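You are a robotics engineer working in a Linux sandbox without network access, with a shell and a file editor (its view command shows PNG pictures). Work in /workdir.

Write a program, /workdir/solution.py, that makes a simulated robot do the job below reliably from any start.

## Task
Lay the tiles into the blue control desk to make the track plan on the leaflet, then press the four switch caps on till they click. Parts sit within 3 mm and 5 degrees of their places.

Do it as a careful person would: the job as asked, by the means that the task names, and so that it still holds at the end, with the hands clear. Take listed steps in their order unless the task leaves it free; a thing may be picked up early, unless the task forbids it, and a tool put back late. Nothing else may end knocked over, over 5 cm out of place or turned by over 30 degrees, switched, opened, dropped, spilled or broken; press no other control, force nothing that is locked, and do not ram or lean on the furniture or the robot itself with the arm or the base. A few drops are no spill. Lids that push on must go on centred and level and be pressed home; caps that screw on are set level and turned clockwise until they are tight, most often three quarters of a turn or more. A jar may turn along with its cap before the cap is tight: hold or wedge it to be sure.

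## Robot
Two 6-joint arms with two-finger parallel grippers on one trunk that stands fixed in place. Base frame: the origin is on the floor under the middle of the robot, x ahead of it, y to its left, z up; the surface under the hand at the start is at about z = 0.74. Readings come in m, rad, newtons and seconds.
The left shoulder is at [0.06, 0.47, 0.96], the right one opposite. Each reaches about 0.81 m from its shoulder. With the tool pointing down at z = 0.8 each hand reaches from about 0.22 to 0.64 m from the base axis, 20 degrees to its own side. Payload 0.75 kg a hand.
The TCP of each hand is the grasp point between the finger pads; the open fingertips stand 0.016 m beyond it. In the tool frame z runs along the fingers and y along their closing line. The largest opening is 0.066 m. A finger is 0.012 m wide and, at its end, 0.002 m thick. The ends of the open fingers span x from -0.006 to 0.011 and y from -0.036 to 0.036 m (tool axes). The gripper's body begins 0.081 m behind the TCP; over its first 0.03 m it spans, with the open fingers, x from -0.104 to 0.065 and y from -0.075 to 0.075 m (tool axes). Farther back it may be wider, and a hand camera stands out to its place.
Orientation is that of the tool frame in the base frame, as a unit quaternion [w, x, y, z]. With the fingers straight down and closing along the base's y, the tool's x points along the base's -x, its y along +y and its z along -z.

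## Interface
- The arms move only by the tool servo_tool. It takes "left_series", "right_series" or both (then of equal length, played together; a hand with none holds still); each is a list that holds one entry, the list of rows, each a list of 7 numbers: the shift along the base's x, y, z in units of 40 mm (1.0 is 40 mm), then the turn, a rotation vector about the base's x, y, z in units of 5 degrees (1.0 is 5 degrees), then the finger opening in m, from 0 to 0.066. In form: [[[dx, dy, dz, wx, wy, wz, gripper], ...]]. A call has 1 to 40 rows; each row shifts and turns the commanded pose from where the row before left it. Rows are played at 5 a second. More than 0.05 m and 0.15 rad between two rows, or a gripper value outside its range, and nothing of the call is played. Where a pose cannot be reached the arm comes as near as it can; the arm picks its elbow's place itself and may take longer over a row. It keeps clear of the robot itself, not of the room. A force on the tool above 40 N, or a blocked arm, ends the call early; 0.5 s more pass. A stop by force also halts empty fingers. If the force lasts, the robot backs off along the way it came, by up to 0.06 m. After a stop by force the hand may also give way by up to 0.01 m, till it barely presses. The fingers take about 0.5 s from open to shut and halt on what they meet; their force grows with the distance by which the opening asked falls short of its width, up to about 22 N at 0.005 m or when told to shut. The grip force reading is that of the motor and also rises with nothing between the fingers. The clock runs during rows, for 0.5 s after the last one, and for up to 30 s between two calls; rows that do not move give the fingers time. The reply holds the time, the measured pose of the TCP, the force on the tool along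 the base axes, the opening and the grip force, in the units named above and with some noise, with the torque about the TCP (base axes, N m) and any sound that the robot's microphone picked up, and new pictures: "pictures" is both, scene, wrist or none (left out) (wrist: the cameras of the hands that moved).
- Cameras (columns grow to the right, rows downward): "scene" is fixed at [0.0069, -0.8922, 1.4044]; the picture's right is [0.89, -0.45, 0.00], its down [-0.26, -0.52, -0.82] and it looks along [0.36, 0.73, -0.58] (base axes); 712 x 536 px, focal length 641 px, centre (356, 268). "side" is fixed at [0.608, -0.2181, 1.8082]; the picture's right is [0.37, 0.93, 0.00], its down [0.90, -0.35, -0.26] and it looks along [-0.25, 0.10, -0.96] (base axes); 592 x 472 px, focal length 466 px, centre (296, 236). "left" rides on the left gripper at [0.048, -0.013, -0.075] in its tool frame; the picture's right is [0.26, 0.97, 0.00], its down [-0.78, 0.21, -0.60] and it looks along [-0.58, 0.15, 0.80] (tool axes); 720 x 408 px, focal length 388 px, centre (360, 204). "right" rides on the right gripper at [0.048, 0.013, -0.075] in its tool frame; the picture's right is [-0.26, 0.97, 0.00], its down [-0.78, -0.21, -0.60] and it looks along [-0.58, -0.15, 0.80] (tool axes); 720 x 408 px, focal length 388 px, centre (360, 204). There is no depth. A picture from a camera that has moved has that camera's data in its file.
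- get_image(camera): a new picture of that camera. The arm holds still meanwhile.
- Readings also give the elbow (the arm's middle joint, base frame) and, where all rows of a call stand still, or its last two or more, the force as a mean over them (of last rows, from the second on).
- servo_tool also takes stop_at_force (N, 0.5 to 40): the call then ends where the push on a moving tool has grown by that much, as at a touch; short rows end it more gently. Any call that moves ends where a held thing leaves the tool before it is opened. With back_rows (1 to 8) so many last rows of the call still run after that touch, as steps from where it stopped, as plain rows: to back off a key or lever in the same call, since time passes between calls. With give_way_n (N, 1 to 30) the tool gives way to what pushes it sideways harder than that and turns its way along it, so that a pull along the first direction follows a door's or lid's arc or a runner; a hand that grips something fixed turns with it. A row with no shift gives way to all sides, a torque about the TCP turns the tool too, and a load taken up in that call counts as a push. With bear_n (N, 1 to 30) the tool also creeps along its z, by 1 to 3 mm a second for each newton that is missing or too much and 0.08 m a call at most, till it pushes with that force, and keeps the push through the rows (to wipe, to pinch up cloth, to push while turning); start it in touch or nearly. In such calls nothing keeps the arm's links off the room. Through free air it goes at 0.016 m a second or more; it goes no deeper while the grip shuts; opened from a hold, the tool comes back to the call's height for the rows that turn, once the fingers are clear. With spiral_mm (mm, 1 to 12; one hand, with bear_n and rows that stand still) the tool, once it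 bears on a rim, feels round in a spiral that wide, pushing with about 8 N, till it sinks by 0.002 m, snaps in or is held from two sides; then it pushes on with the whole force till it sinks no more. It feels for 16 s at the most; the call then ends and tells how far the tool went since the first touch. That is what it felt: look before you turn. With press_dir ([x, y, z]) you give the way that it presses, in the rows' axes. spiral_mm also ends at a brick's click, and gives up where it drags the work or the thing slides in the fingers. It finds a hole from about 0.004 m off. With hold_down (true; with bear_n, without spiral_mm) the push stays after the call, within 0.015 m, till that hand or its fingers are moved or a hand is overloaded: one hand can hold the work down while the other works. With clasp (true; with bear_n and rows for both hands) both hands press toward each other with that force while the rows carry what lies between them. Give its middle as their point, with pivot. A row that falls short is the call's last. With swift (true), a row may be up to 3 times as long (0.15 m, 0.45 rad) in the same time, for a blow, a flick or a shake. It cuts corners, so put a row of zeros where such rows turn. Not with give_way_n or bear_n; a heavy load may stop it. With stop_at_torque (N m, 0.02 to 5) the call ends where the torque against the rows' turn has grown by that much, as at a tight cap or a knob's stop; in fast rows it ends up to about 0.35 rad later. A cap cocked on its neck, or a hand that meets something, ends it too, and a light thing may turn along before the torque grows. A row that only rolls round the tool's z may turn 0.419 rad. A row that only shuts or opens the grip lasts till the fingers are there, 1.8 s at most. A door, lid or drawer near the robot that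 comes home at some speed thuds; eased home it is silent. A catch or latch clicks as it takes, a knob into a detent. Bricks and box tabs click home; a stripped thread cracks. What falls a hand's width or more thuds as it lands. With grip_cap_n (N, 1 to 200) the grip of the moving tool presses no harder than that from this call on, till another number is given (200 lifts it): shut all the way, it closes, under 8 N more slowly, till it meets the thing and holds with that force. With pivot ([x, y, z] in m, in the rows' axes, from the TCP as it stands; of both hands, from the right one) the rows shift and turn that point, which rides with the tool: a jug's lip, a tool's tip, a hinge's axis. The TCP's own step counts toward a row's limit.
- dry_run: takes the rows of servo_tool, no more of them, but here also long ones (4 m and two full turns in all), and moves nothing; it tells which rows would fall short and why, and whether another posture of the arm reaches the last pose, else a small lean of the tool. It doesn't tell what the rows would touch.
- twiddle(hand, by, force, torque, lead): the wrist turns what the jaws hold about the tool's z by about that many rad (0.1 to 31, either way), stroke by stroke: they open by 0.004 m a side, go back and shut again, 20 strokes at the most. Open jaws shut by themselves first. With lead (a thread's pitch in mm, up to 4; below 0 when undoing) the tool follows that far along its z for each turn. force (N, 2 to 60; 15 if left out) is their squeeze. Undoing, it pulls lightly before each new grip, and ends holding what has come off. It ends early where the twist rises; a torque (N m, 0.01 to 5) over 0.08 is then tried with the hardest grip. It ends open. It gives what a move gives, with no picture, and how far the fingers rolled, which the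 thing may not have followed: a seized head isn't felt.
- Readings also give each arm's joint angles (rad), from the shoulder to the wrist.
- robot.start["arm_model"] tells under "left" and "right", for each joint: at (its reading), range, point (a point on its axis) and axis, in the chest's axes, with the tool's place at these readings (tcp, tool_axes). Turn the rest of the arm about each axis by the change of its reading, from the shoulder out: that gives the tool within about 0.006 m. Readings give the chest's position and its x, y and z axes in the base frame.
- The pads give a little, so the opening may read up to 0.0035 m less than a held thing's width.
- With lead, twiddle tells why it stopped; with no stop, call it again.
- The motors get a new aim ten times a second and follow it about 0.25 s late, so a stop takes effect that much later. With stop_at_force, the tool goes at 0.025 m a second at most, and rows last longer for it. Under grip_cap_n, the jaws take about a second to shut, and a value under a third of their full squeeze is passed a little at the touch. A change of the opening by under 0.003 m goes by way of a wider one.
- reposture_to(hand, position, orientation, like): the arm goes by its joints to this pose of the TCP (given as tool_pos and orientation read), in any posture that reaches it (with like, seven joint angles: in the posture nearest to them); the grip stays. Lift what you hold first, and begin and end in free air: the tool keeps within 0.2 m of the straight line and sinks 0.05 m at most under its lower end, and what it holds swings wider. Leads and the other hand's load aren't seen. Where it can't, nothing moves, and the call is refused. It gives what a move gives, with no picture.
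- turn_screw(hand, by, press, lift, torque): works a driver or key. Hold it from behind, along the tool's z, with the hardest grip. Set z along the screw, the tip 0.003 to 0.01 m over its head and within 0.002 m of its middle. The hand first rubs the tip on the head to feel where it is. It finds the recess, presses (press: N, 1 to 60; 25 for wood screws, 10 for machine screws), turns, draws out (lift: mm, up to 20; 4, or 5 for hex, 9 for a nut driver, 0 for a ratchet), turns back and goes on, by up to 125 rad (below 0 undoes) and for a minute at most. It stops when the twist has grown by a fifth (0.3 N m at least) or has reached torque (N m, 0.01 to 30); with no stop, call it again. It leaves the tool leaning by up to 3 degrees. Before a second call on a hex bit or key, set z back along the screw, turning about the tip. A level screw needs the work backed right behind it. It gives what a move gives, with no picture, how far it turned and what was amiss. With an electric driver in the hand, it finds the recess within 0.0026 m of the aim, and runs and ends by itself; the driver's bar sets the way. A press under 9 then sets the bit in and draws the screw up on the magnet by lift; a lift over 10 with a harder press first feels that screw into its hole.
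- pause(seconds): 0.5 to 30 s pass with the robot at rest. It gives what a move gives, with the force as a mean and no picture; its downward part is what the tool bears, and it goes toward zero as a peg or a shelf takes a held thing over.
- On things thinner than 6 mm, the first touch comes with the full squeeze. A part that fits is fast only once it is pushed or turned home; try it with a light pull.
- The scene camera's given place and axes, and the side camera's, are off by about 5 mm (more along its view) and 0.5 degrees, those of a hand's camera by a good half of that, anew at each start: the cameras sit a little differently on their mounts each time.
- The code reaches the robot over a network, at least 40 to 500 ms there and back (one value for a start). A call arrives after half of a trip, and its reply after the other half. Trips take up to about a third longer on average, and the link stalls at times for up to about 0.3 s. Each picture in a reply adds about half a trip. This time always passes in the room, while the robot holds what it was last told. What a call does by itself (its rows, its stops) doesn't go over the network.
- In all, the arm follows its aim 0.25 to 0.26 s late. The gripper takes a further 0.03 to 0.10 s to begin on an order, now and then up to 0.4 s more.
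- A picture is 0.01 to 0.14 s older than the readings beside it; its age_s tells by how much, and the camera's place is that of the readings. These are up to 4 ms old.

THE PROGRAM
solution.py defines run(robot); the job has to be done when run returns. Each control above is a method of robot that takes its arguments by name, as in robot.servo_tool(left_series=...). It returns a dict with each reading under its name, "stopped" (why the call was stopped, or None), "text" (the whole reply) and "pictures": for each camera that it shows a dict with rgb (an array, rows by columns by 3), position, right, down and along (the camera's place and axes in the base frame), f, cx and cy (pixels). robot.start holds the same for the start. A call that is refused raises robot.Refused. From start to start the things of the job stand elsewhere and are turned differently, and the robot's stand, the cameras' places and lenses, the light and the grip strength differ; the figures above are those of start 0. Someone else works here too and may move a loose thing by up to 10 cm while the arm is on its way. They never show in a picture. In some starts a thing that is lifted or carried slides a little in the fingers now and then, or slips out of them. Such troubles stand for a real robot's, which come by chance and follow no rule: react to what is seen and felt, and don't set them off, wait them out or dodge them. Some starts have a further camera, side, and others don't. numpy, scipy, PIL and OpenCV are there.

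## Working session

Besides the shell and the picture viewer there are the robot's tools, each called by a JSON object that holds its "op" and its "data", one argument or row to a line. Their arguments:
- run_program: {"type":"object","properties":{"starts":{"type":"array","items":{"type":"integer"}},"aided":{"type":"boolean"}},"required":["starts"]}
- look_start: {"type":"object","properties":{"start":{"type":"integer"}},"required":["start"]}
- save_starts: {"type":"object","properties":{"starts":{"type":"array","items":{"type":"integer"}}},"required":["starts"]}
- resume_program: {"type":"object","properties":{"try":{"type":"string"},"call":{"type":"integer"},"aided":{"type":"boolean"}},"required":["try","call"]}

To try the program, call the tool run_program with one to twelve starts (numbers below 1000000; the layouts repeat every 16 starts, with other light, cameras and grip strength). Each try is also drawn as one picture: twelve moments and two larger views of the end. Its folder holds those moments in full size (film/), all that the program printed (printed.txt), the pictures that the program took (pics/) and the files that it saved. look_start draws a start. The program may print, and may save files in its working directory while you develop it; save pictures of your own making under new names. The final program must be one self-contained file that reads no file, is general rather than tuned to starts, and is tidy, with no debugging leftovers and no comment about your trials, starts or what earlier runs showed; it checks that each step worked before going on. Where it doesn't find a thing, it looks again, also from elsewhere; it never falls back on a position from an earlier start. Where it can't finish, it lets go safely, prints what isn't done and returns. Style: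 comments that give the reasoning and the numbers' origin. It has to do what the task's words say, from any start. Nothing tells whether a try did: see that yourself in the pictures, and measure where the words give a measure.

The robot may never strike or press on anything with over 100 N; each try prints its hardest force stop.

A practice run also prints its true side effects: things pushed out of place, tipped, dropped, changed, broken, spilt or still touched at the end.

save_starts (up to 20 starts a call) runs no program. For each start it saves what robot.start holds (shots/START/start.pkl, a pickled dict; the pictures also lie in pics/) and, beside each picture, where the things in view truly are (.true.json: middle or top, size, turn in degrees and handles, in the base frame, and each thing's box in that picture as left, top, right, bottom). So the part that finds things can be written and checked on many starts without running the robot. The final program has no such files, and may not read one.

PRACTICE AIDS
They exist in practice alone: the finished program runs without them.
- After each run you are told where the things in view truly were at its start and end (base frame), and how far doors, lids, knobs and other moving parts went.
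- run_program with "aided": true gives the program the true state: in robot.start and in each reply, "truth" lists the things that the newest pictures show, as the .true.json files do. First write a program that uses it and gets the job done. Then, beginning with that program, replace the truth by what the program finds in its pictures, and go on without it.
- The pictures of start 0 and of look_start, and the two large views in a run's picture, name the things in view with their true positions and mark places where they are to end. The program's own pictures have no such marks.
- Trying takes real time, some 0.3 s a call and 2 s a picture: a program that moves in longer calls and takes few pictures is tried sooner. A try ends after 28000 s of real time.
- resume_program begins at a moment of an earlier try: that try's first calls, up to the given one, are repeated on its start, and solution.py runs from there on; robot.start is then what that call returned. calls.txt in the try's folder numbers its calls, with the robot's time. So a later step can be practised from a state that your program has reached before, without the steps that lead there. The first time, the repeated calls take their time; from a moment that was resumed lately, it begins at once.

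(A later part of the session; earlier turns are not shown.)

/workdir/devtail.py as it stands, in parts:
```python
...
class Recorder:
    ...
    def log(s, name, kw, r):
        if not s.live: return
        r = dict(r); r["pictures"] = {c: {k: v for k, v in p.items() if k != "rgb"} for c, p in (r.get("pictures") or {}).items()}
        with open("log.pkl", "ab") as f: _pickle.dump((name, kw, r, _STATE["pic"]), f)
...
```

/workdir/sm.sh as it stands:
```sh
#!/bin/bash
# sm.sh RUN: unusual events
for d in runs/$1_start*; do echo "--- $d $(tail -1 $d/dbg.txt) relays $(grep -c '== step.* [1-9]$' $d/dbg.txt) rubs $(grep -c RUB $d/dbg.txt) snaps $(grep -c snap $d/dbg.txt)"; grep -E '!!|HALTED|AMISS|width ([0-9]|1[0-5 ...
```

{"op": "run_program", "data": {
  "starts": [7,8,14,15],
  "aided": true
}}

```text
start 7: the program ran to its end; ended at 1289 s after 769 calls; force stops 0; side effects: none; picture: runs/014_start7/film.png
truly, at the start (base frame, m): buffer stop tile middle [0.272, -0.132, 0.751], turned 108.0 degrees; platform tile middle [0.661, 0.345, 0.751], turned 42.0 degrees; curve tile middle [0.584, -0.283, 0.751], turned 110.0 degrees; engine shed tile middle [0.666, 0.243, 0.751], turned 146.0 degrees; signal tile middle [0.445, -0.195, 0.751], turned 147.0 degrees; points tile middle [0.662, -0.353, 0.751], turned 30.0 degrees; points tile middle [0.448, 0.237, 0.751], turned 174.0 degrees; mirrored points tile middle [0.262, -0.041, 0.751], turned -130.0 degrees; blank tile middle [0.423, -0.32, 0.751], turned 27.0 degrees; curve tile middle [0.379, 0.161, 0.751], turned 24.0 degrees; straight tile middle [0.242, 0.241, 0.751], turned 158.0 degrees; turntable tile middle [0.485, -0.433, 0.751], turned -93.0 degrees; black switch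 cap middle [0.53, 0.25, 0.748], turned -92.0 degrees; black switch cap middle [0.312, -0.399, 0.748], turned -26.0 degrees; black switch cap middle [0.273, -0.22, 0.748], turned 67.0 degrees; green switch cap middle [0.234, 0.067, 0.748], turned -104.0 degrees
truly, at the end (base frame, m): buffer stop tile middle [0.482, 0.066, 0.765], turned 90.0 degrees; platform tile middle [0.482, 0.02, 0.765], turned -90.0 degrees; curve tile middle [0.483, -0.026, 0.765], turned 0.0 degrees; engine shed tile middle [0.483, -0.072, 0.765], turned 1.0 degrees; signal tile middle [0.436, 0.065, 0.765], turned -90.0 degrees; points tile middle [0.437, -0.026, 0.765], turned 90.0 degrees; points tile middle [0.437, 0.02, 0.765], turned -90.0 degrees; mirrored points tile middle [0.437, -0.072, 0.765], turned -90.0 degrees; blank tile middle [0.39, 0.065, 0.765], turned -180.0 degrees; curve tile middle [0.391, 0.019, 0.765], turned -180.0 degrees; straight tile middle [0.391, -0.027, 0.765], turned -90.0 degrees; turntable tile middle [0.391, -0.073, 0.765], turned -90.0 degrees; black switch cap middle [0.438, -0.073, 0.786], turned -45.0 degrees; black switch cap middle [0.437, 0.019, 0.785], turned 155.0 degrees; black switch cap middle [0.437, -0.026, 0.786], turned 145.0 degrees; green switch cap middle [0.391, -0.073, 0.785], turned -179.0 degrees
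The tiles are laid and the four caps have clicked on.

start 8: the program ran to its end; ended at 1123 s after 688 calls; force stops 0; side effects: none; picture: runs/014_start8/film.png
truly, at the start (base frame, m): buffer stop tile middle [0.344, -0.442, 0.751], turned 111.0 degrees; platform tile middle [0.541, 0.037, 0.751], turned 58.0 degrees; curve tile middle [0.6, -0.413, 0.751], turned 86.0 degrees; engine shed tile middle [0.522, 0.134, 0.751], turned 49.0 degrees; signal tile middle [0.284, -0.328, 0.751], turned -30.0 degrees; points tile middle [0.454, -0.366, 0.751], turned 41.0 degrees; points tile middle [0.319, -0.091, 0.751], turned 111.0 degrees; mirrored points tile middle [0.303, -0.245, 0.751], turned -86.0 degrees; blank tile middle [0.712, -0.398, 0.751], turned 4.0 degrees; curve tile middle [0.442, 0.021, 0.751], turned 80.0 degrees; straight tile middle [0.321, 0.046, 0.751], turned -113.0 degrees; turntable tile middle [0.403, -0.514, 0.751], turned 99.0 degrees; black switch cap middle [0.63, 0.16, 0.748], turned 22.0 degrees; black switch cap middle [0.497, -0.539, 0.748], turned -45.0 degrees; black switch cap middle [0.522, -0.473, 0.748], turned -14.0 degrees; green switch cap middle [0.336, 0.138, 0.748], turned -62.0 degrees
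truly, at the end (base frame, m): buffer stop tile middle [0.531, -0.086, 0.765], turned 90.0 degrees; platform tile middle [0.531, -0.132, 0.765], turned -90.0 degrees; curve tile middle [0.531, -0.178, 0.765], turned 1.0 degrees; engine shed tile middle [0.531, -0.224, 0.765], turned 0.0 degrees; signal tile middle [0.485, -0.086, 0.765], turned -90.0 degrees; points tile middle [0.485, -0.132, 0.765], turned -90.0 degrees; points tile middle [0.485, -0.178, 0.765], turned 90.0 degrees; mirrored points tile middle [0.485, -0.224, 0.765], turned -90.0 degrees; blank tile middle [0.439, -0.086, 0.765], turned 0.0 degrees; curve tile middle [0.439, -0.132, 0.765], turned 180.0 degrees; straight tile middle [0.439, -0.178, 0.765], turned 90.0 degrees; turntable tile middle [0.439, -0.224, 0.765], turned -90.0 degrees; black switch cap middle [0.485, -0.224, 0.785], turned -67.0 degrees; black switch cap middle [0.485, -0.132, 0.785], turned -135.0 degrees; black switch cap middle [0.485, -0.178, 0.785], turned -105.0 degrees; green switch cap middle [0.439, -0.224, 0.785], turned -150.0 degrees
The tiles are laid and the four caps have clicked on.

start 14: the program ran to its end; ended at 1597 s after 822 calls; force stops 0; side effects: none; picture: runs/014_start14/film.png
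truly, at the start (base frame, m): buffer stop tile middle [0.355, -0.272, 0.751], turned -134.0 degrees; platform tile middle [0.425, 0.204, 0.751], turned 167.0 degrees; curve tile middle [0.522, -0.336, 0.751], turned 140.0 degrees; engine shed tile middle [0.589, 0.159, 0.751], turned -88.0 degrees; signal tile middle [0.309, 0.041, 0.751], turned 172.0 degrees; points tile middle [0.316, -0.347, 0.751], turned -180.0 degrees; points tile middle [0.559, 0.237, 0.751], turned 20.0 degrees; mirrored points tile middle [0.318, -0.156, 0.751], turned -130.0 degrees; blank tile middle [0.6, -0.333, 0.751], turned -62.0 degrees; curve tile middle [0.492, 0.221, 0.751], turned -180.0 degrees; straight tile middle [0.417, 0.118, 0.751], turned -100.0 degrees; turntable tile middle [0.434, -0.442, 0.751], turned -129.0 degrees; black switch cap middle [0.655, 0.258, 0.748], turned 87.0 degrees; black switch cap middle [0.569, -0.264, 0.748], turned 78.0 degrees; black switch cap middle [0.599, -0.172, 0.748], turned -67.0 degrees; green switch cap middle [0.454, 0.285, 0.748], turned -159.0 degrees
truly, at the end (base frame, m): buffer stop tile middle [0.531, 0.013, 0.765], turned 90.0 degrees; platform tile middle [0.531, -0.033, 0.765], turned -90.0 degrees; curve tile middle [0.53, -0.079, 0.765], turned 0.0 degrees; engine shed tile middle [0.53, -0.125, 0.765], turned -1.0 degrees; signal tile middle [0.485, 0.013, 0.765], turned -90.0 degrees; points tile middle [0.485, -0.033, 0.765], turned -91.0 degrees; points tile middle [0.484, -0.078, 0.765], turned 90.0 degrees; mirrored points tile middle [0.484, -0.125, 0.765], turned -90.0 degrees; blank tile middle [0.439, 0.014, 0.765], turned -90.0 degrees; curve tile middle [0.439, -0.032, 0.765], turned 180.0 degrees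; straight tile middle [0.438, -0.079, 0.765], turned -90.0 degrees; turntable tile middle [0.438, -0.124, 0.765], turned -90.0 degrees; black switch cap middle [0.484, -0.124, 0.785], turned 12.0 degrees; black switch cap middle [0.485, -0.032, 0.785], turned 123.0 degrees; black switch cap middle [0.484, -0.078, 0.785], turned -120.0 degrees; green switch cap middle [0.438, -0.124, 0.785], turned 67.0 degrees
The tiles are laid and the four caps have clicked on.

start 15: the program ran to its end; ended at 1059 s after 623 calls; force stops 0; side effects: none; picture: runs/014_start15/film.png
truly, at the start (base frame, m): buffer stop tile middle [0.498, -0.323, 0.751], turned 141.0 degrees; platform tile middle [0.591, 0.256, 0.751], turned -106.0 degrees; curve tile middle [0.325, -0.504, 0.751], turned 1.0 degrees; engine shed tile middle [0.43, 0.06, 0.751], turned 85.0 degrees; signal tile middle [0.375, 0.13, 0.751], turned 104.0 degrees; points tile middle [0.37, -0.258, 0.751], turned -89.0 degrees; points tile middle [0.285, 0.163, 0.751], turned 104.0 degrees; mirrored points tile middle [0.237, -0.304, 0.751], turned -144.0 degrees; blank tile middle [0.693, -0.444, 0.751], turned -122.0 degrees; curve tile middle [0.308, 0.052, 0.751], turned 171.0 degrees; straight tile middle [0.491, 0.215, 0.751], turned -3.0 degrees; turntable tile middle [0.607, -0.375, 0.751], turned 19.0 degrees; black switch cap middle [0.494, 0.07, 0.748], turned -110.0 degrees; black switch cap middle [0.584, -0.489, 0.748], turned 107.0 degrees; black switch cap middle [0.296, -0.11, 0.748], turned 166.0 degrees; green switch cap middle [0.681, 0.159, 0.748], turned 63.0 degrees
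truly, at the end (base frame, m): buffer stop tile middle [0.481, -0.036, 0.765], turned 90.0 degrees; platform tile middle [0.481, -0.082, 0.765], turned -90.0 degrees; curve tile middle [0.481, -0.128, 0.765], turned 0.0 degrees; engine shed tile middle [0.481, -0.174, 0.765], turned 0.0 degrees; signal tile middle [0.435, -0.036, 0.765], turned -90.0 degrees; points tile middle [0.435, -0.082, 0.765], turned -90.0 degrees; points tile middle [0.435, -0.128, 0.765], turned 90.0 degrees; mirrored points tile middle [0.435, -0.174, 0.765], turned -90.0 degrees; blank tile middle [0.389, -0.036, 0.765], turned -90.0 degrees; curve tile middle [0.389, -0.082, 0.765], turned -180.0 degrees; straight tile middle [0.389, -0.129, 0.765], turned -90.0 degrees; turntable tile middle [0.389, -0.174, 0.765], turned -90.0 degrees; black switch cap middle [0.435, -0.174, 0.785], turned -157.0 degrees; black switch cap middle [0.435, -0.128, 0.785], turned 19.0 degrees; black switch cap middle [0.435, -0.082, 0.785], turned 76.0 degrees; green switch cap middle [0.389, -0.174, 0.785], turned 33.0 degrees
The tiles are laid and the four caps have clicked on.
```

```bash
cd /workdir && cp -r src src_v3 && ./sm.sh 014 14; cat > t40.py <<'E'
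import pickle,sys,glob,numpy as np
def load(d):
    out=[]
    with open(d+'/log.pkl','rb') as f:
        while True:
            try: out.append(pickle.load(f))
            except EOFError: break
    return out
if __name__=="__main__":
  for d in sorted(glob.glob('runs/%s_start*'%sys.argv[1])):
    L=load(d)
    tr=[r['truth'] for n,k,r,p in L if r.get('truth')]
    print(d, [t for t in tr[-1] if 'cap' in str(t)][:1])
E
python3 t40.py 014
```

```text
--- runs/014_start14 c822 p203 1597s real 1615 s, cpu 83 s relays 24 rubs 5 snaps 4
c124 p43 278s   measure platform 0.37 1.00 None [0.149, 0.154, 0.657] [-0.7  8.3 -0.4] [-3.   0.2  0.4]
c124 p43 278s AMISS platform False
c187 p64 445s   measure engine shed 0.06 1.00 None [0.051, 0.17, 0.616] [-0.1  0.2 19.8] [-0.5 -0.2 -1.2]
c262 p77 561s   measure points 0.41 0.95 None [0.168, 0.18, 0.671] [-2.5  5.6 -0.3] [-0.5 -2.   0.1]
c262 p77 561s AMISS points False
c264 p78 564s   measure points 0.37 0.92 None [0.219, 0.225, 0.687] [-0.7  0.7 -0.2] [-2.3  0.2  0.4]
c264 p78 564s AMISS points False
c483 p113 906s   measure platform 0.38 1.00 None [0.194, 0.255, 0.782] [-0.7 -1.1 -0. ] [-0.3  0.1 -0.1]
c483 p113 906s AMISS platform False
c492 p117 931s   measure platform 0.28 1.00 None [0.311, 0.345, 0.931] [-0.8 -0.9 -0. ] [ 0.2 -0.  -0.1]
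c492 p117 931s AMISS platform False
c528 p127 1004s   measure platform 1.00 1.00 None [0.123, 0.136, 0.992] [ 0.6 -1.  -0.3] [0.5 0.  0. ]
c532 p129 1020s   measure platform 1.00 1.00 None [0.123, 0.141, 0.993] [ 0.4  0.7 -0.7] [ 0.3  0.1 -0.1]
c536 p131 1035s   measure platform 1.00 1.00 None [0.122, 0.14, 0.992] [ 0.7  0.9 -0.9] [ 0.2  0.  -0. ]
--- runs/014_start15 c623 p115 1059s real 1203 s, cpu 28 s relays 7 rubs 9 snaps 4
c620 p114 1048s   measure points 0.99 1.00 None [0.113, 0.129, 0.898] [-0.1 -0.  -0. ] [-0.   0.3  0.1]
c620 p114 1048s AMISS points True
--- runs/014_start7 c769 p136 1289s real 1453 s, cpu 40 s relays 9 rubs 31 snaps 4
c59 p27 167s   measure buffer stop 0.01 1.00 None [0.031, 0.194, 0.628] [-12.4   0.1   5.3] [0.  0.1 1. ]
c436 p77 757s   !! stopped in row 8 (right hand): the held thing left the tool; the commanded pose is now the measured one []
c436 p77 757s HALTED 0.0 [340.5 -43.6 836.4]
c441 p78 766s   measure mirrored points 0.33 0.94 None [0.27, 0.286, 0.742] [-1.1  0.9  0. ] [-0.1  0.   0.1]
c441 p78 766s AMISS mirrored points False
c549 p96 933s   measure turntable 0.26 0.96 None [0.255, 0.263, 0.758] [-0.9  0.7  0.1] [-0.8  0.1  0.2]
c549 p96 933s AMISS turntable False
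--- runs/014_start8 c688 p125 1123s real 1253 s, cpu 46 s relays 11 rubs 12 snaps 4
c116 p30 247s   measure platform 0.02 0.92 None [0.028, 0.179, 0.558] [ 0.1 -0.5  0. ] [-0.   0.   8.3]
c345 p68 584s   measure blank 0.00 1.00 None [0.032, 0.169, 0.535] [0. 0. 0.] [0. 0. 0.]
c354 p69 610s   width 48.0 [ 0.1  0.  -0.2] [ 0.3  0.2 -0.8]
runs/014_start14 [{'name': 'black switch cap', 'centre': [0.484, -0.124, 0.785], 'size': [0.02, 0.02, 0.016], 'yaw': 12.0, 'tilt': 0, 'foot_top_z': [0.777, 0.793]}]
runs/014_start15 [{'name': 'black switch cap', 'centre': [0.435, -0.174, 0.785], 'size': [0.02, 0.02, 0.016], 'yaw': -157.0, 'tilt': 0, 'foot_top_z': [0.777, 0.793]}]
runs/014_start7 [{'name': 'black switch cap', 'centre': [0.438, -0.073, 0.786], 'size': [0.02, 0.02, 0.016], 'yaw': -45.0, 'tilt': 0, 'foot_top_z': [0.778, 0.794]}]
runs/014_start8 [{'name': 'black switch cap', 'centre': [0.485, -0.224, 0.785], 'size': [0.02, 0.02, 0.016], 'yaw': -67.0, 'tilt': 0, 'foot_top_z': [0.777, 0.793]}]
```

View /workdir/runs/014_start7/film.png

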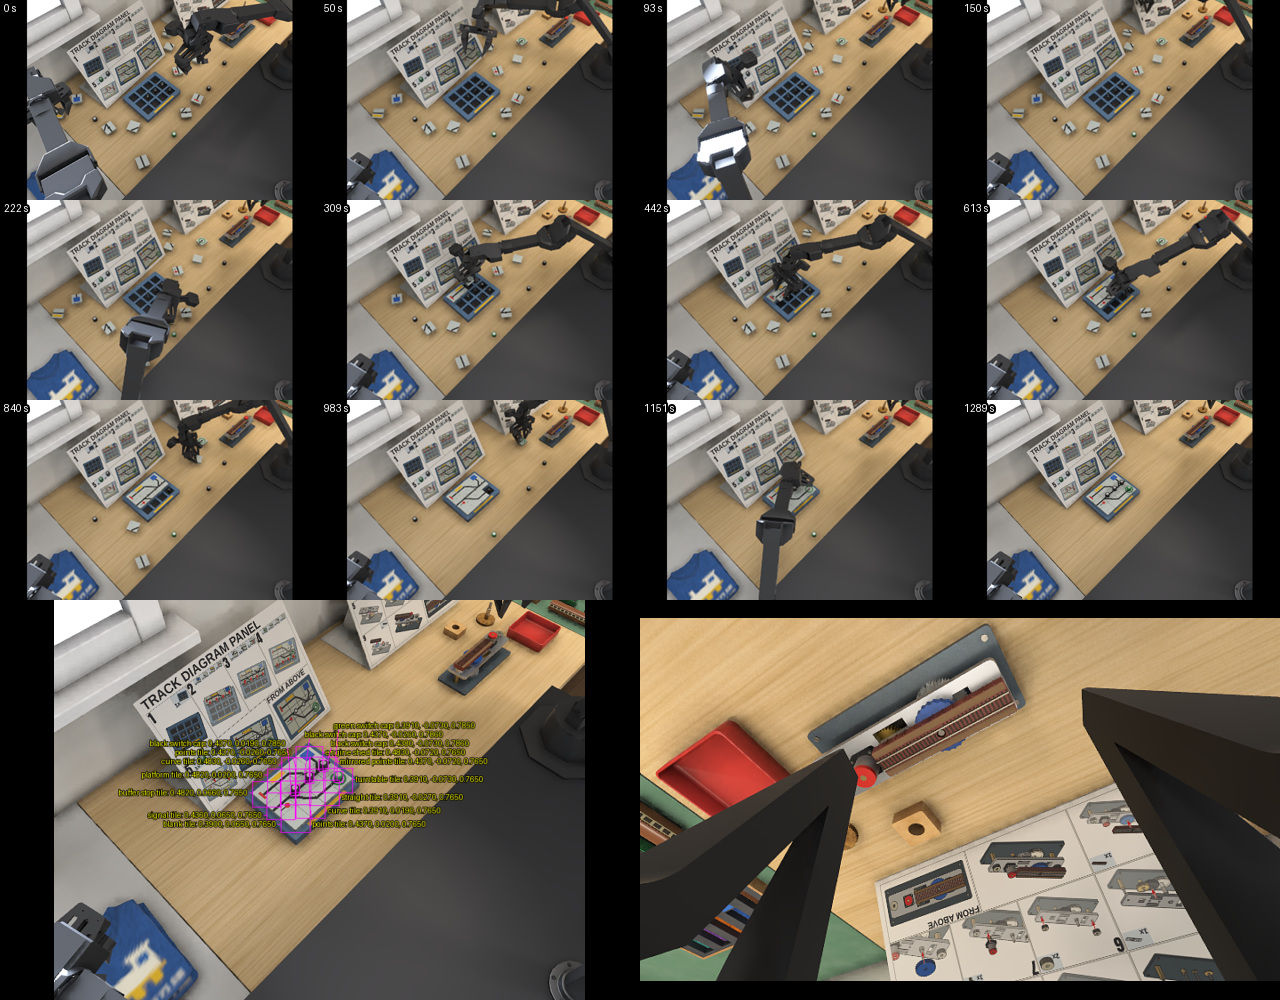

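```bash
cd /workdir && awk '/== step black cap 0/{f=1} f' runs/014_start7/dbg.txt | grep -v -E 'travel|arrived|nudge' | cut -c1-190 | head -110
```

```text
c595 p109 1014s == step black cap 0
c595 p109 1014s plan black cap right like 6 grip 0 tilt 10 total 0.10 direct 0.10 gap 0.0085
c595 p109 1014s plan black cap left like 5 grip 0 tilt 5 total 0.11 direct 0.11 gap 0.0085
c595 p109 1014s plan black cap right like 2 grip 0 tilt 10 total 0.10 direct 0.10 gap 0.0085
c597 p110 1019s   measure black cap 1.00 1.00 black cap [0.046, 0.162, 0.947] [ 0.2  1.  -3.2] [ 0.   0.1 -0. ]
c603 p110 1026s   width 19.0 [-0.2  0.   0.5] [-0.2 -0.5 -0.4]
c604 p111 1027s   measure black cap 1.00 0.97 black cap [0.046, 0.162, 0.947] [0.5 0.4 0.8] [-0.2  0.2  0. ]
c604 p111 1027s carry black cap choice 18 24 0.06
c607 p112 1036s   measure black cap 1.00 1.00 black cap [0.046, 0.162, 0.947] [ 0.  -0.  -2.2] [0. 0. 0.]
c607 p112 1036s   desk 0.94 354 [ 0.6  0.2 -0.1] [-0.6  0.3  0. ] anchor [-1.4  1.4 -0.6] [-0.4  0.4  0.7]
c612 p112 1041s   lowered: short 2.5 left 0.8 [1.1 0.3 3.3] [-1.1  0.7  0.4]
c617 p113 1047s   desk 0.97 655 [-0.1 -0.   0.1] [ 0.1 -0.1 -0.1] anchor [-1.4  1.4 -0.5] [-0.3  0.3  0.6]
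c617 p113 1047s   measure black cap 1.00 1.00 black cap [0.046, 0.162, 0.947] [ 0.4 -0.3 -0.2] [-0.1  0.1 -0. ]
c617 p113 1047s == step black cap 1
c617 p113 1047s plan black cap left like 19 grip 0 tilt 5 total 0.11 direct 0.11 gap 0.0085
c620 p114 1060s   measure black cap 1.00 1.00 black cap [0.046, 0.162, 0.947] [-2.1 -1.2  1. ] [0.  0.1 0. ]
c626 p114 1066s   PRESS 7 [ 0.4 -0.4  0.2] load 2.7
c627 p114 1067s   !! None ['heard: snap']
c627 p114 1067s   PRESS 11 [ 0.6 -0.1 -0.8] load 13.6
c631 p115 1072s   desk 0.99 431 [-0.2  1.8 -0.3] [ 0.4  0.1 -0. ] anchor [-1.7  3.2 -0.7] [0.1 0.4 0.6]
c631 p115 1072s   measure black cap 1.00 1.00 black cap [0.046, 0.162, 0.947] [ 0.1 -0.7 -0.3] [ 0.3  0.2 -0. ]
c631 p115 1072s == step black cap 0
c631 p115 1072s plan black cap right like 6 grip 0 tilt 5 total 0.11 direct 0.11 gap 0.0085
c631 p115 1072s plan black cap left like 4 grip 0 tilt 15 total 0.24 direct 0.24 gap 0.0085
c634 p116 1081s   measure black cap 1.00 1.00 black cap [0.046, 0.162, 0.947] [-1.   1.8 -2.2] [ 0.  0. -0.]
c640 p116 1088s   width 18.8 [0.2 0.8 1. ] [ 0.4 -0.5 -0.5]
c641 p117 1089s   measure black cap 1.00 0.92 black cap [0.046, 0.162, 0.947] [ 0.  -0.3  1.4] [-0.2  0.5  0. ]
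c641 p117 1089s carry black cap choice 10 24 0.00
c644 p118 1094s   measure black cap 1.00 0.92 black cap [0.046, 0.162, 0.947] [-0.   0.1  0.1] [-0.1  0.1 -0. ]
c644 p118 1094s   desk 0.97 622 [ 0.7 -2.2  0. ] [-0.2 -0.  -0. ] anchor [-1.   1.1 -0.7] [-0.1  0.4  0.6]
c650 p118 1101s   lowered: short 2.5 left 1.0 [-0.1  0.5  3.4] [-0.2 -1.8  0.6]
c655 p119 1107s   desk 0.96 691 [-0.1  0.   0. ] [-0.1  0.1 -0. ] anchor [-1.1  1.1 -0.7] [-0.3  0.4  0.5]
c655 p119 1107s   measure black cap 1.00 1.00 black cap [0.046, 0.162, 0.947] [0.6 0.7 0.6] [-0.   0.2  0. ]
c655 p119 1107s == step black cap 1
c655 p119 1107s plan black cap right like 16 grip 0 tilt 5 total 0.01 direct 0.01 gap 0.0085
c657 p120 1115s   measure black cap 1.00 1.00 black cap [0.046, 0.162, 0.947] [-0.3 -0.9 -0.3] [0. 0. 0.]
c662 p120 1121s   !! None ['heard: snap']
c662 p120 1121s   PRESS 7 [-0.7 -0.5  1.4] load 3.0
c666 p121 1126s   desk 0.98 626 [-0.8  0.2 -0. ] [ 0.2 -0.5  0.1] anchor [-1.9  1.3 -0.7] [-0.1 -0.   0.7]
c666 p121 1126s   measure black cap 1.00 1.00 black cap [0.046, 0.162, 0.947] [-0.  -0.9  0. ] [ 0.1  0.1 -0. ]
c666 p121 1126s == step black cap 0
c666 p121 1126s plan black cap left like 4 grip 0 tilt 25 total 0.99 direct 0.99 gap 0.0085
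c669 p122 1134s   measure black cap 1.00 1.00 black cap [0.046, 0.162, 0.947] [ 3.  -1.1  0.3] [-0. -0.  0.]
c674 p122 1140s   width 18.7 [-1.2  2.1  1.9] [0.1 0.2 0.3]
c675 p123 1141s   measure black cap 1.00 0.97 black cap [0.046, 0.162, 0.947] [ 0.2 -0.5  2.3] [0.1 0.1 0. ]
c675 p123 1141s carry black cap choice 9 24 0.08
c678 p124 1146s   measure black cap 1.00 0.97 black cap [0.046, 0.162, 0.947] [0.1 0.  0. ] [ 0.1 -0.   0. ]
c678 p124 1146s   desk 0.99 283 [-0.5  1.1  0.3] [ 0.2  0.3 -0.1] anchor [-2.4  2.4 -0.4] [0.2 0.2 0.6]
c683 p124 1152s   lowered: short 2.5 left 7.3 [-0.3 -2.4  9.8] [-0.3  0.2 -0. ]
c685 p124 1157s   RUB 1.5 [ 0.2 -4.3 10. ] [-1.   0.4  0.3]
c687 p124 1159s   lowered: left 7.7 [-0.2 -5.7 10.2] [-0.4  0.3 -0. ]
c689 p124 1164s   RUB 2.5 [ 0.2 -7.4 10.1] [-0.7  0.4  0.1]
c689 p124 1164s   lowered: left 7.6 [ 0.2 -7.4 10.1] [-0.7  0.4  0.1]
c691 p124 1169s   RUB 2.5 [-0.1 -8.7 10.1] [-0.9  0.5  0. ]
c691 p124 1169s   lowered: left 7.6 [-0.1 -8.7 10.1] [-0.9  0.5  0. ]
c693 p124 1174s   RUB 4.0 [ -0.1 -10.1  10.1] [-1.4  0.3  0.1]
c693 p124 1174s   lowered: left 7.6 [ -0.1 -10.1  10.1] [-1.4  0.3  0.1]
c694 p124 1176s carry black cap choice 9 24 0.09
c696 p125 1178s   measure black cap 1.00 1.00 black cap [0.046, 0.162, 0.947] [-0. -0. -0.] [ 0.2 -0.   0. ]
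c696 p125 1178s   desk 1.00 281 [ 0.2  0.  -0.3] [ 0.  -0.  -0.1] anchor [-2.2  2.5 -0.7] [0.2 0.2 0.5]
c702 p125 1184s   lowered: short 2.5 left 7.8 [ 0.9 -2.4 10.3] [-0.4  0.   0.6]
c704 p125 1189s   RUB 1.5 [-0.2 -2.9 10.2] [-0.8 -0.   0.6]
c705 p125 1190s   lowered: left 7.9 [-0.8 -3.2 10.4] [-0.1 -0.   0.4]
c707 p125 1195s   RUB 2.5 [-0.9 -3.3 10.3] [-0.2 -0.   0.4]
c707 p125 1195s   lowered: left 7.8 [-0.9 -3.3 10.3] [-0.2 -0.   0.4]
c709 p125 1200s   RUB 2.5 [-1.1 -3.3 10.4] [-0.2  0.3  0.4]
c709 p125 1200s   lowered: left 7.9 [-1.1 -3.3 10.4] [-0.2  0.3  0.4]
c711 p125 1205s   RUB 4.0 [-1.1 -4.3 10.3] [-0.5  0.3  0.4]
c711 p125 1205s   lowered: left 7.8 [-1.1 -4.3 10.3] [-0.5  0.3  0.4]
c712 p125 1207s carry black cap choice 9 24 0.08
c714 p126 1209s   measure black cap 1.00 1.00 black cap [0.046, 0.162, 0.947] [-0. -0.  0.] [ 0.1 -0.   0. ]
c714 p126 1209s   desk 1.00 287 [ 0.2 -0.  -0.1] [ 0.  -0.1  0. ] anchor [-2.   2.4 -0.8] [0.2 0.1 0.5]
c720 p126 1216s   lowered: short 2.5 left -0.8 [0.7 0.5 1.7] [-0.6 -0.2  0.2]
c722 p126 1219s   !! None ['heard: snap']
c725 p127 1222s   desk 0.99 594 [-0. -0.  0.] [-0.2 -0.1  0. ] anchor [-2.   2.4 -0.7] [-0.   0.   0.6]
c725 p127 1222s   measure black cap 1.00 1.00 black cap [0.046, 0.162, 0.947] [ 0.  -0.1  0.9] [ 0.  0. -0.]
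c725 p127 1222s == step green cap 0
c725 p127 1222s plan green cap right like 22 grip 0 tilt 15 total 0.34 direct 0.34 gap 0.0085
c728 p128 1233s   measure green cap 1.00 1.00 green cap [0.046, 0.162, 0.947] [-0.8  0.5 -1.6] [0. 0. 0.]
c734 p128 1240s   width 19.0 [-0.9 -1.6  0.8] [-0.3  0.1 -0.1]
c735 p129 1240s   measure green cap 1.00 0.92 green cap [0.046, 0.162, 0.947] [-0.8  0.6  1.9] [-0.2 -0.1  0. ]
c735 p129 1240s carry green cap choice 1 24 0.00
c738 p130 1246s   measure green cap 1.00 0.92 green cap [0.046, 0.162, 0.947] [-0.  0.  0.] [-0.  -0.1 -0. ]
c738 p130 1246s   desk 0.98 170 [-0.1 -1.4  0.2] [-0.2  0.2  0.1] anchor [-2.1  1.  -0.6] [-0.2  0.2  0.7]
c744 p130 1252s   lowered: short 2.5 left -0.4 [ 0.2 -0.4  2.1] [-0.1  0.2  0. ]
c749 p131 1258s   desk 0.96 252 [0.3 0.5 0.7] [-0.   0.1 -0.1] anchor [-1.8  1.5  0.1] [-0.2  0.3  0.6]
c749 p131 1258s   measure green cap 1.00 1.00 green cap [0.046, 0.162, 0.947] [ 0.  -0.2  0.3] [ 0.1 -0.1 -0. ]
c749 p131 1258s == step green cap 1
c749 p131 1258s plan green cap right like 1 grip 0 tilt 5 total 0.01 direct 0.01 gap 0.0085
c751 p132 1262s   measure green cap 1.00 1.00 green cap [0.046, 0.162, 0.947] [0.  0.  0.1] [-0.   0.1  0. ]
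c757 p132 1268s   PRESS 7 [2.7 0.9 0.7] load 3.5
c758 p132 1269s   !! None ['heard: snap']
c758 p132 1269s   PRESS 11 [ 3.3  0.4 -0.7] load 14.8
c762 p133 1274s   desk 1.00 262 [ 0.1 -0.2 -0.3] [ 0.1 -0.1  0.1] anchor [-1.7  1.3 -0.3] [-0.1  0.2  0.6]
c762 p133 1274s   measure green cap 1.00 1.00 green cap [0.046, 0.162, 0.947] [ 0.5  0.3 -0.7] [0.  0.2 0. ]
c764 p134 1277s   survey 1.00 897 [ 0.5  0.2 -0.3] [-0.  -0.1  0. ]
c764 p134 1277s   desk 1.00 897 [-0.   0.  -0.6] [-0.1  0.1 -0. ] anchor [-1.2  1.5 -0.6] [-0.1  0.1  0.7]
c764 p134 1277s   measure engine shed 1.00 1.00 engine shed [0.037, 0.194, 0.949] [ 0.  -0.   0.1] [-0.4 -0.2 -0. ]
c764 p134 1277s   measure points 0.97 1.00 points [0.079, 0.122, 0.95] [-0.2  0.1  0.1] [-0.2  0.2 -0.1]
c764 p134 1277s   measure points 0.98 1.00 points [0.068, 0.116, 0.951] [ 0.4 -0.1  0.3] [ 0.4  0.3 -0.1]
c764 p134 1277s   measure mirrored points 0.99 1.00 mirrored points [0.061, 0.114, 0.958] [-0.5 -0.   0.2] [-0.3 -0.3 -0.2]
c764 p134 1277s   measure curve 1.00 1.00 curve [0.042, 0.142, 0.95] [-0.4 -0.1  0.1] [-0.5  0.2 -0.3]
c764 p134 1277s   measure straight 0.99 1.00 straight [0.043, 0.143, 0.95] [-0.   0.1  0.1] [-0.3 -0.3 -0. ]
c764 p134 1277s   measure turntable 1.00 1.00 turntable [0.062, 0.118, 0.951] [-0.1 -0.   0.1] [-0.3 -0.1 -0.1]
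c764 p134 1277s   measure black cap 1.00 1.00 black cap [0.062, 0.118, 0.951] [-0.3  0.1 -0. ] [ 0.  -0.1  0. ]
c764 p134 1277s   measure black cap 1.00 1.00 black cap [0.062, 0.118, 0.951] [-0.3  0.2 -0. ] [0. 0. 0.]
c764 p134 1277s   measure black cap 1.00 1.00 black cap [0.062, 0.118, 0.951] [ 0.6  0.1 -0. ] [-0.  0. -0.]
c764 p134 1277s   measure green cap 1.00 1.00 green cap [0.062, 0.118, 0.951] [ 0.1 -0.2 -0. ] [ 0.1  0.1 -0. ]
c766 p135 1279s   survey 1.00 1031 [-0.2 -0.2  0.1] [-0.1  0.1  0. ]
c766 p135 1279s   desk 1.00 1031 [-0.   0.  -0.5] [-0.2  0.2  0. ] anchor [-1.4  1.3 -0.5] [-0.2  0.2  0.7]
```

```bash
cd /workdir && grep -E '^c(67[6-9]|68[0-9]|69[6-9]|70[0-3]|71[4-9]|72[0-2]) ' runs/014_start7/dbg.txt | grep -v -E 'travel|arrived' | cut -c1-190; for s in 7 8 14 15; do echo == $s; grep -E 'lowered: short' runs/014_start$s/dbg.txt | awk '{$1="";$2="";$3="";print}' | cut -c12-70 | paste - - ; done
```

```text
c678 p124 1146s   measure black cap 1.00 0.97 black cap [0.046, 0.162, 0.947] [0.1 0.  0. ] [ 0.1 -0.   0. ]
c678 p124 1146s   desk 0.99 283 [-0.5  1.1  0.3] [ 0.2  0.3 -0.1] anchor [-2.4  2.4 -0.4] [0.2 0.2 0.6]
c680 p124 1149s   nudge [ 1.1 -2.7 -4. ] shift [ 2.8 -4.1 -2.2] left [ 0.2 -2.1  2.9] slack [-2.5 16.  -7.   2.   3.5 -2. ] load 0.1
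c681 p124 1150s   nudge [-0.  -1.5 -4.4] shift [ 0.3 -1.6 -4.3] left [-0.   0.4 -1.1] slack [-2.5 11.8 -7.   2.1  3.5 -2. ] load -0.9
c682 p124 1151s   nudge [-0.1  0.4 -3.3] shift [-1.4  1.5 -5.9] left [-0.9  1.1 -1.3] slack [-2.5 15.6  7.  -3.  -4.   2. ] load 0.6
c683 p124 1152s   nudge [-0.7  0.9 -3.9] shift [ 1.4  2.5 -4.1] left [-1.5  2.  -3.4] slack [ 2.1 16.   7.  -1.2 -4.   2. ] load 6.4
c683 p124 1152s   lowered: short 2.5 left 7.3 [-0.3 -2.4  9.8] [-0.3  0.2 -0. ]
c685 p124 1157s   RUB 1.5 [ 0.2 -4.3 10. ] [-1.   0.4  0.3]
c686 p124 1158s   nudge [ 0.   0.  -3.7] shift [ 2.7 -2.4  0.9] left [ 0.1  0.2 -3.9] slack [ 2.5 16.  -6.3  1.8  3.2 -2. ] load 0.1
c687 p124 1159s   nudge [ 0.1  0.1 -3.8] shift [ 0.5 -0.4 -3.3] left [-0.6  1.1 -3.9] slack [ 2.5 16.   0.2  0.2 -0.5 -0.8] load 2.9
c687 p124 1159s   lowered: left 7.7 [-0.2 -5.7 10.2] [-0.4  0.3 -0. ]
c689 p124 1164s   RUB 2.5 [ 0.2 -7.4 10.1] [-0.7  0.4  0.1]
c689 p124 1164s   lowered: left 7.6 [ 0.2 -7.4 10.1] [-0.7  0.4  0.1]
c696 p125 1178s   measure black cap 1.00 1.00 black cap [0.046, 0.162, 0.947] [-0. -0. -0.] [ 0.2 -0.   0. ]
c696 p125 1178s   desk 1.00 281 [ 0.2  0.  -0.3] [ 0.  -0.  -0.1] anchor [-2.2  2.5 -0.7] [0.2 0.2 0.5]
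c698 p125 1180s   nudge [ 2.6 -2.1 -3.8] shift [ 3.8 -3.3 -1.4] left [ 0.5 -0.8  0.2] slack [ 2.5 15.4 -7.   1.5  3.3 -1.9] load -0.1
c699 p125 1181s   nudge [ 0.3 -0.5 -3.7] shift [ 0.1 -1.2 -3.9] left [-0.4 -0.5  0.5] slack [ 1.3 12.9 -7.   1.5 -0.  -2. ] load -0.6
c700 p125 1182s   nudge [-0.4 -0.2 -3.6] shift [-3.6  0.1 -5.5] left [-2.4  1.3 -2.5] slack [-2.5 12.1  6.1  1.1 -3.9 -1.3] load -0.3
c701 p125 1183s   nudge [-1.9  1.  -3.2] shift [-1.4  0.3  0.6] left [-2.2  0.7 -1.4] slack [-2.5 14.5  7.   0.  -3.9 -1.8] load 2.3
c702 p125 1184s   nudge [-1.7  0.5 -3.9] shift [-1.6  0.2 -2.8] left [-2.4  1.1 -3.9] slack [-2.5 16.   7.   0.2 -2.8 -1. ] load 5.1
c702 p125 1184s   lowered: short 2.5 left 7.8 [ 0.9 -2.4 10.3] [-0.4  0.   0.6]
c714 p126 1209s   measure black cap 1.00 1.00 black cap [0.046, 0.162, 0.947] [-0. -0.  0.] [ 0.1 -0.   0. ]
c714 p126 1209s   desk 1.00 287 [ 0.2 -0.  -0.1] [ 0.  -0.1  0. ] anchor [-2.   2.4 -0.8] [0.2 0.1 0.5]
c716 p126 1211s   nudge [ 0.2 -0.8 -4.2] shift [-0.  -0.7 -5.3] left [ 0.5  1.5 -1.3] slack [-2.5 16.  -0.6  1.  -3.9 -0.6] load 0.4
c717 p126 1212s   nudge [ 0.3  1.2 -4.5] shift [ 1.4  3.7 -5.2] left [-0.3  1.6 -0.8] slack [ 2.5  9.7  6.1 -2.3 -3.6  2. ] load -0.3
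c718 p126 1213s   nudge [-0.3  1.4 -3.6] shift [-0.3  1.3 -2.8] left [ 0.6 -0.2  1.8] slack [ 2.5  7.1  4.5 -2.3 -3.5  2. ] load -0.9
c719 p126 1215s   nudge [ 0.3  0.  -4.4] shift [-0.7  1.4 -9.6] left [-0.7 -0.5  1.5] slack [ 2.5 16.   7.  -2.1 -3.7  2. ] load 0.7
c720 p126 1216s   nudge [-0.5 -0.4 -2.9] shift [-2.7 -1.9 -3. ] left [-0.3 -0.8  0.8] slack [-2.5 16.  -0.4  1.2 -3.7 -2. ] load 0.2
c720 p126 1216s   lowered: short 2.5 left -0.8 [0.7 0.5 1.7] [-0.6 -0.2  0.2]
c722 p126 1219s   !! None ['heard: snap']
== 7
 short 1.0 left -1.0 [ 0.3 -0. -0. ] [-0. -0.4 0. ]	 short 6.0 left -0.1 [-0. 0.3 5.9] [ 0.4 -0.5 0.2]
 short 6.0 left -1.3 [-0.5 -0.2 4.7] [ 1.5 -0.7 0.3]	 short 4.5 left -0.2 [ 0.1 -0. 4.3] [ 0. -0.4 0.6]
 short 9.0 left 1.2 [-1.5 1.2 10.2] [-0.2 0.1 0.2]	 short 8.2 left 0.6 [-0.4 -0. 8.9] [ 0.2 -0.2 -0.2]
 short 1.0 left 15.2 [ 1.4 -1.2 16.2] [0.3 0.1 0.2]	 short 1.0 left 15.8 [ 1.7 -0.4 16.8] [ 0.3 0.8 -0. ]
 short 1.0 left 15.6 [ 0.1 0.8 16.6] [0. 0.2 0.1]	 short 1.0 left 15.3 [ 1.3 -1.2 16.3] [-0.3 0.2 0.2]
 short 1.0 left 15.3 [ 1. -0.8 16.3] [-0.3 -0.2 0.4]	 short 10.5 left -0.0 [ 0.8 -0.4 10.5] [ 0.1 -0.2 -0.1]
 short 7.5 left 2.1 [-1.1 0.6 9.5] [ 0. -0.4 0.4]	 short 3.0 left 0.2 [0.2 0.2 3.2] [-0.3 0.7 -0.1]
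 short 12.8 left -1.5 [ 0.8 -1.4 11.2] [0.4 0. 0.2]	 short 9.0 left -0.1 [-0.4 0.7 8.9] [-0.4 0.7 -0.1]
 short 8.2 left 1.4 [-1.1 0.6 9.7] [-0.5 -0.3 0.5]	 short 2.5 left 0.8 [1.1 0.3 3.3] [-1.1 0.7 0.4]
 short 2.5 left 1.0 [-0.1 0.5 3.4] [-0.2 -1.8 0.6]	 short 2.5 left 7.3 [-0.3 -2.4 9.8] [-0.3 0.2 -0. ]
 short 2.5 left 7.8 [ 0.9 -2.4 10.3] [-0.4 0. 0.6]	 short 2.5 left -0.8 [0.7 0.5 1.7] [-0.6 -0.2 0.2]
 short 2.5 left -0.4 [ 0.2 -0.4 2.1] [-0.1 0.2 0. ]	
== 8
 short 3.0 left 5.7 [ 0.8 -1. 8.7] [ 0.6 -0.1 0.3]	 short 3.0 left 0.8 [ 0.3 -0.2 3.8] [ 0. 0.3 -0.4]
 short 3.0 left 0.3 [-0.1 -0.3 3.3] [-0.7 -0.2 0.2]	 short 3.8 left 0.3 [-0.2 0.3 4.1] [ 0.5 -0.3 0.6]
 short 3.8 left -0.1 [-0.1 0. 3.7] [0.1 0.7 0.1]	 short 3.8 left -0.7 [-0.2 -0.2 3. ] [-0.2 -0. 0.5]
 short 9.0 left -0.6 [-0.4 0. 8.4] [-0.6 -0.3 0.3]	 short 8.2 left 1.1 [ 0.3 -0.3 9.4] [ 0.2 -0.1 0.3]
 short 8.2 left -0.5 [-0.2 -0.3 7.8] [1.2 0.6 0.4]	 short 1.0 left 13.7 [ 1. -0. 14.7] [-0.4 -0. -0.1]
 short 2.3 left -0.3 [-0.2 0.3 2. ] [ 0.3 -0.3 0.6]	 short 9.0 left 0.9 [-0.8 -1. 9.9] [ 0. 0. -0.4]
 short 9.0 left -0.5 [-0.4 -0.2 8.5] [ 0.2 -0.2 -0.1]	 short 8.2 left 0.2 [ 0. -0.3 8.5] [-0.1 0.2 0.5]
 short 2.5 left -1.6 [ 0. -0.1 0.9] [-0. -0.5 -0.2]	 short 2.5 left -0.3 [0.5 0.2 2.2] [0.1 0.3 0.5]
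 short 2.5 left 8.0 [-1.1 2.7 10.5] [-0. 0. -0.5]	 short 2.5 left 0.8 [ 0.4 -0.1 3.3] [0. 0.1 0.4]
 short 2.5 left 0.6 [ 0.1 -0.2 3.1] [-0.1 0.5 0.6]	
== 14
 short 3.0 left 1.2 [-0. 0. 4.2] [-0.4 0.1 -0. ]	 short 4.5 left 4.7 [0.8 0.4 9.2] [-0.6 0. -0. ]
 short 4.5 left 0.6 [0.3 0.2 5.1] [-0.1 0.1 -0.6]	 short 4.5 left 0.5 [0.3 0.3 5. ] [ 0. -0. -0.2]
 short 8.2 left -0.6 [0.4 0. 7.6] [-0.5 -0.2 0.4]	 short 9.8 left -0.5 [-0.8 0.6 9.3] [ 0.1 -0.1 0.4]
 short 9.8 left 0.4 [ 0.2 -1.1 10.2] [-0.1 -0.5 0.1]	 short 3.8 left 0.4 [0.3 0.3 4.1] [ 0. -0.4 -0.2]
 short 9.0 left 1.0 [ 0.4 -0.8 10. ] [-0.5 0.1 0.5]	 short 8.2 left 0.5 [-0.4 -0.1 8.8] [ 0.3 -0. -0.2]
 short 6.8 left 3.2 [-0.2 0.3 9.9] [ 0.5 -0.1 0.2]	 short 8.2 left 1.6 [-1. 1.2 9.8] [-0.1 -0.3 0.1]
 short 2.5 left 0.1 [-0.1 -0. 2.6] [ 0.5 -0.6 0.2]	 short 2.5 left -0.8 [-0.3 0.3 1.7] [-0.3 -0. 0.4]
 short 2.5 left 0.4 [0.4 0.2 2.9] [ 0.4 0.5 -0.2]	 short 2.5 left 0.9 [-0.4 -0.5 3.4] [-0.1 -0.1 -0.5]
== 15
 short 3.8 left 0.5 [-0.4 0.1 4.3] [-0.3 -0.1 0.2]	 short 3.8 left -0.5 [-0.2 0.2 3.3] [ 0.1 0.4 -0.3]
 short 3.0 left -0.7 [0.6 0.6 2.3] [-0.2 0.5 -0.2]	 short 9.0 left 0.0 [-0.6 0.4 9. ] [-0.2 0.3 -0.2]
 short 3.0 left 1.2 [-0.1 0. 4.2] [-0.5 0.4 -0.2]	 short 9.0 left -0.3 [ 0.2 -0.1 8.7] [-0.3 -0.5 -0. ]
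 short 7.5 left 0.3 [-0.1 -0.6 7.8] [ 0.5 -0.2 -0.4]	 short 8.2 left -0.5 [ 0.1 -0. 7.7] [-0.6 -0.1 0.2]
 short 3.8 left 5.0 [ 0.5 -0.4 8.8] [0.4 0.4 0.5]	 short 10.5 left 0.3 [ 0.7 0.5 10.8] [-0.3 0.7 0.3]
 short 8.2 left 1.0 [-0.2 0.3 9.2] [ 0.1 -0.3 0.4]	 short 7.5 left -0.7 [ 0.5 -0.1 6.8] [-0.1 0.2 0.1]
 short 2.5 left -0.6 [-0.1 0.4 1.9] [-0.4 -0.2 0.1]	 short 2.5 left 7.1 [-0.5 2. 9.6] [-0.1 0.2 0.2]
 short 2.5 left 0.9 [0.7 0.5 3.4] [1.9 1.5 0.3]	 short 2.5 left 7.3 [0.3 2.5 9.8] [ 0.3 -0.1 -0.3]
 short 2.5 left -0.8 [-0.3 0.3 1.7] [-0.2 -0.1 -0.1]	 short 2.5 left -0.8 [ 0.1 -0.5 1.7] [-0.2 -0. -0.2]
```

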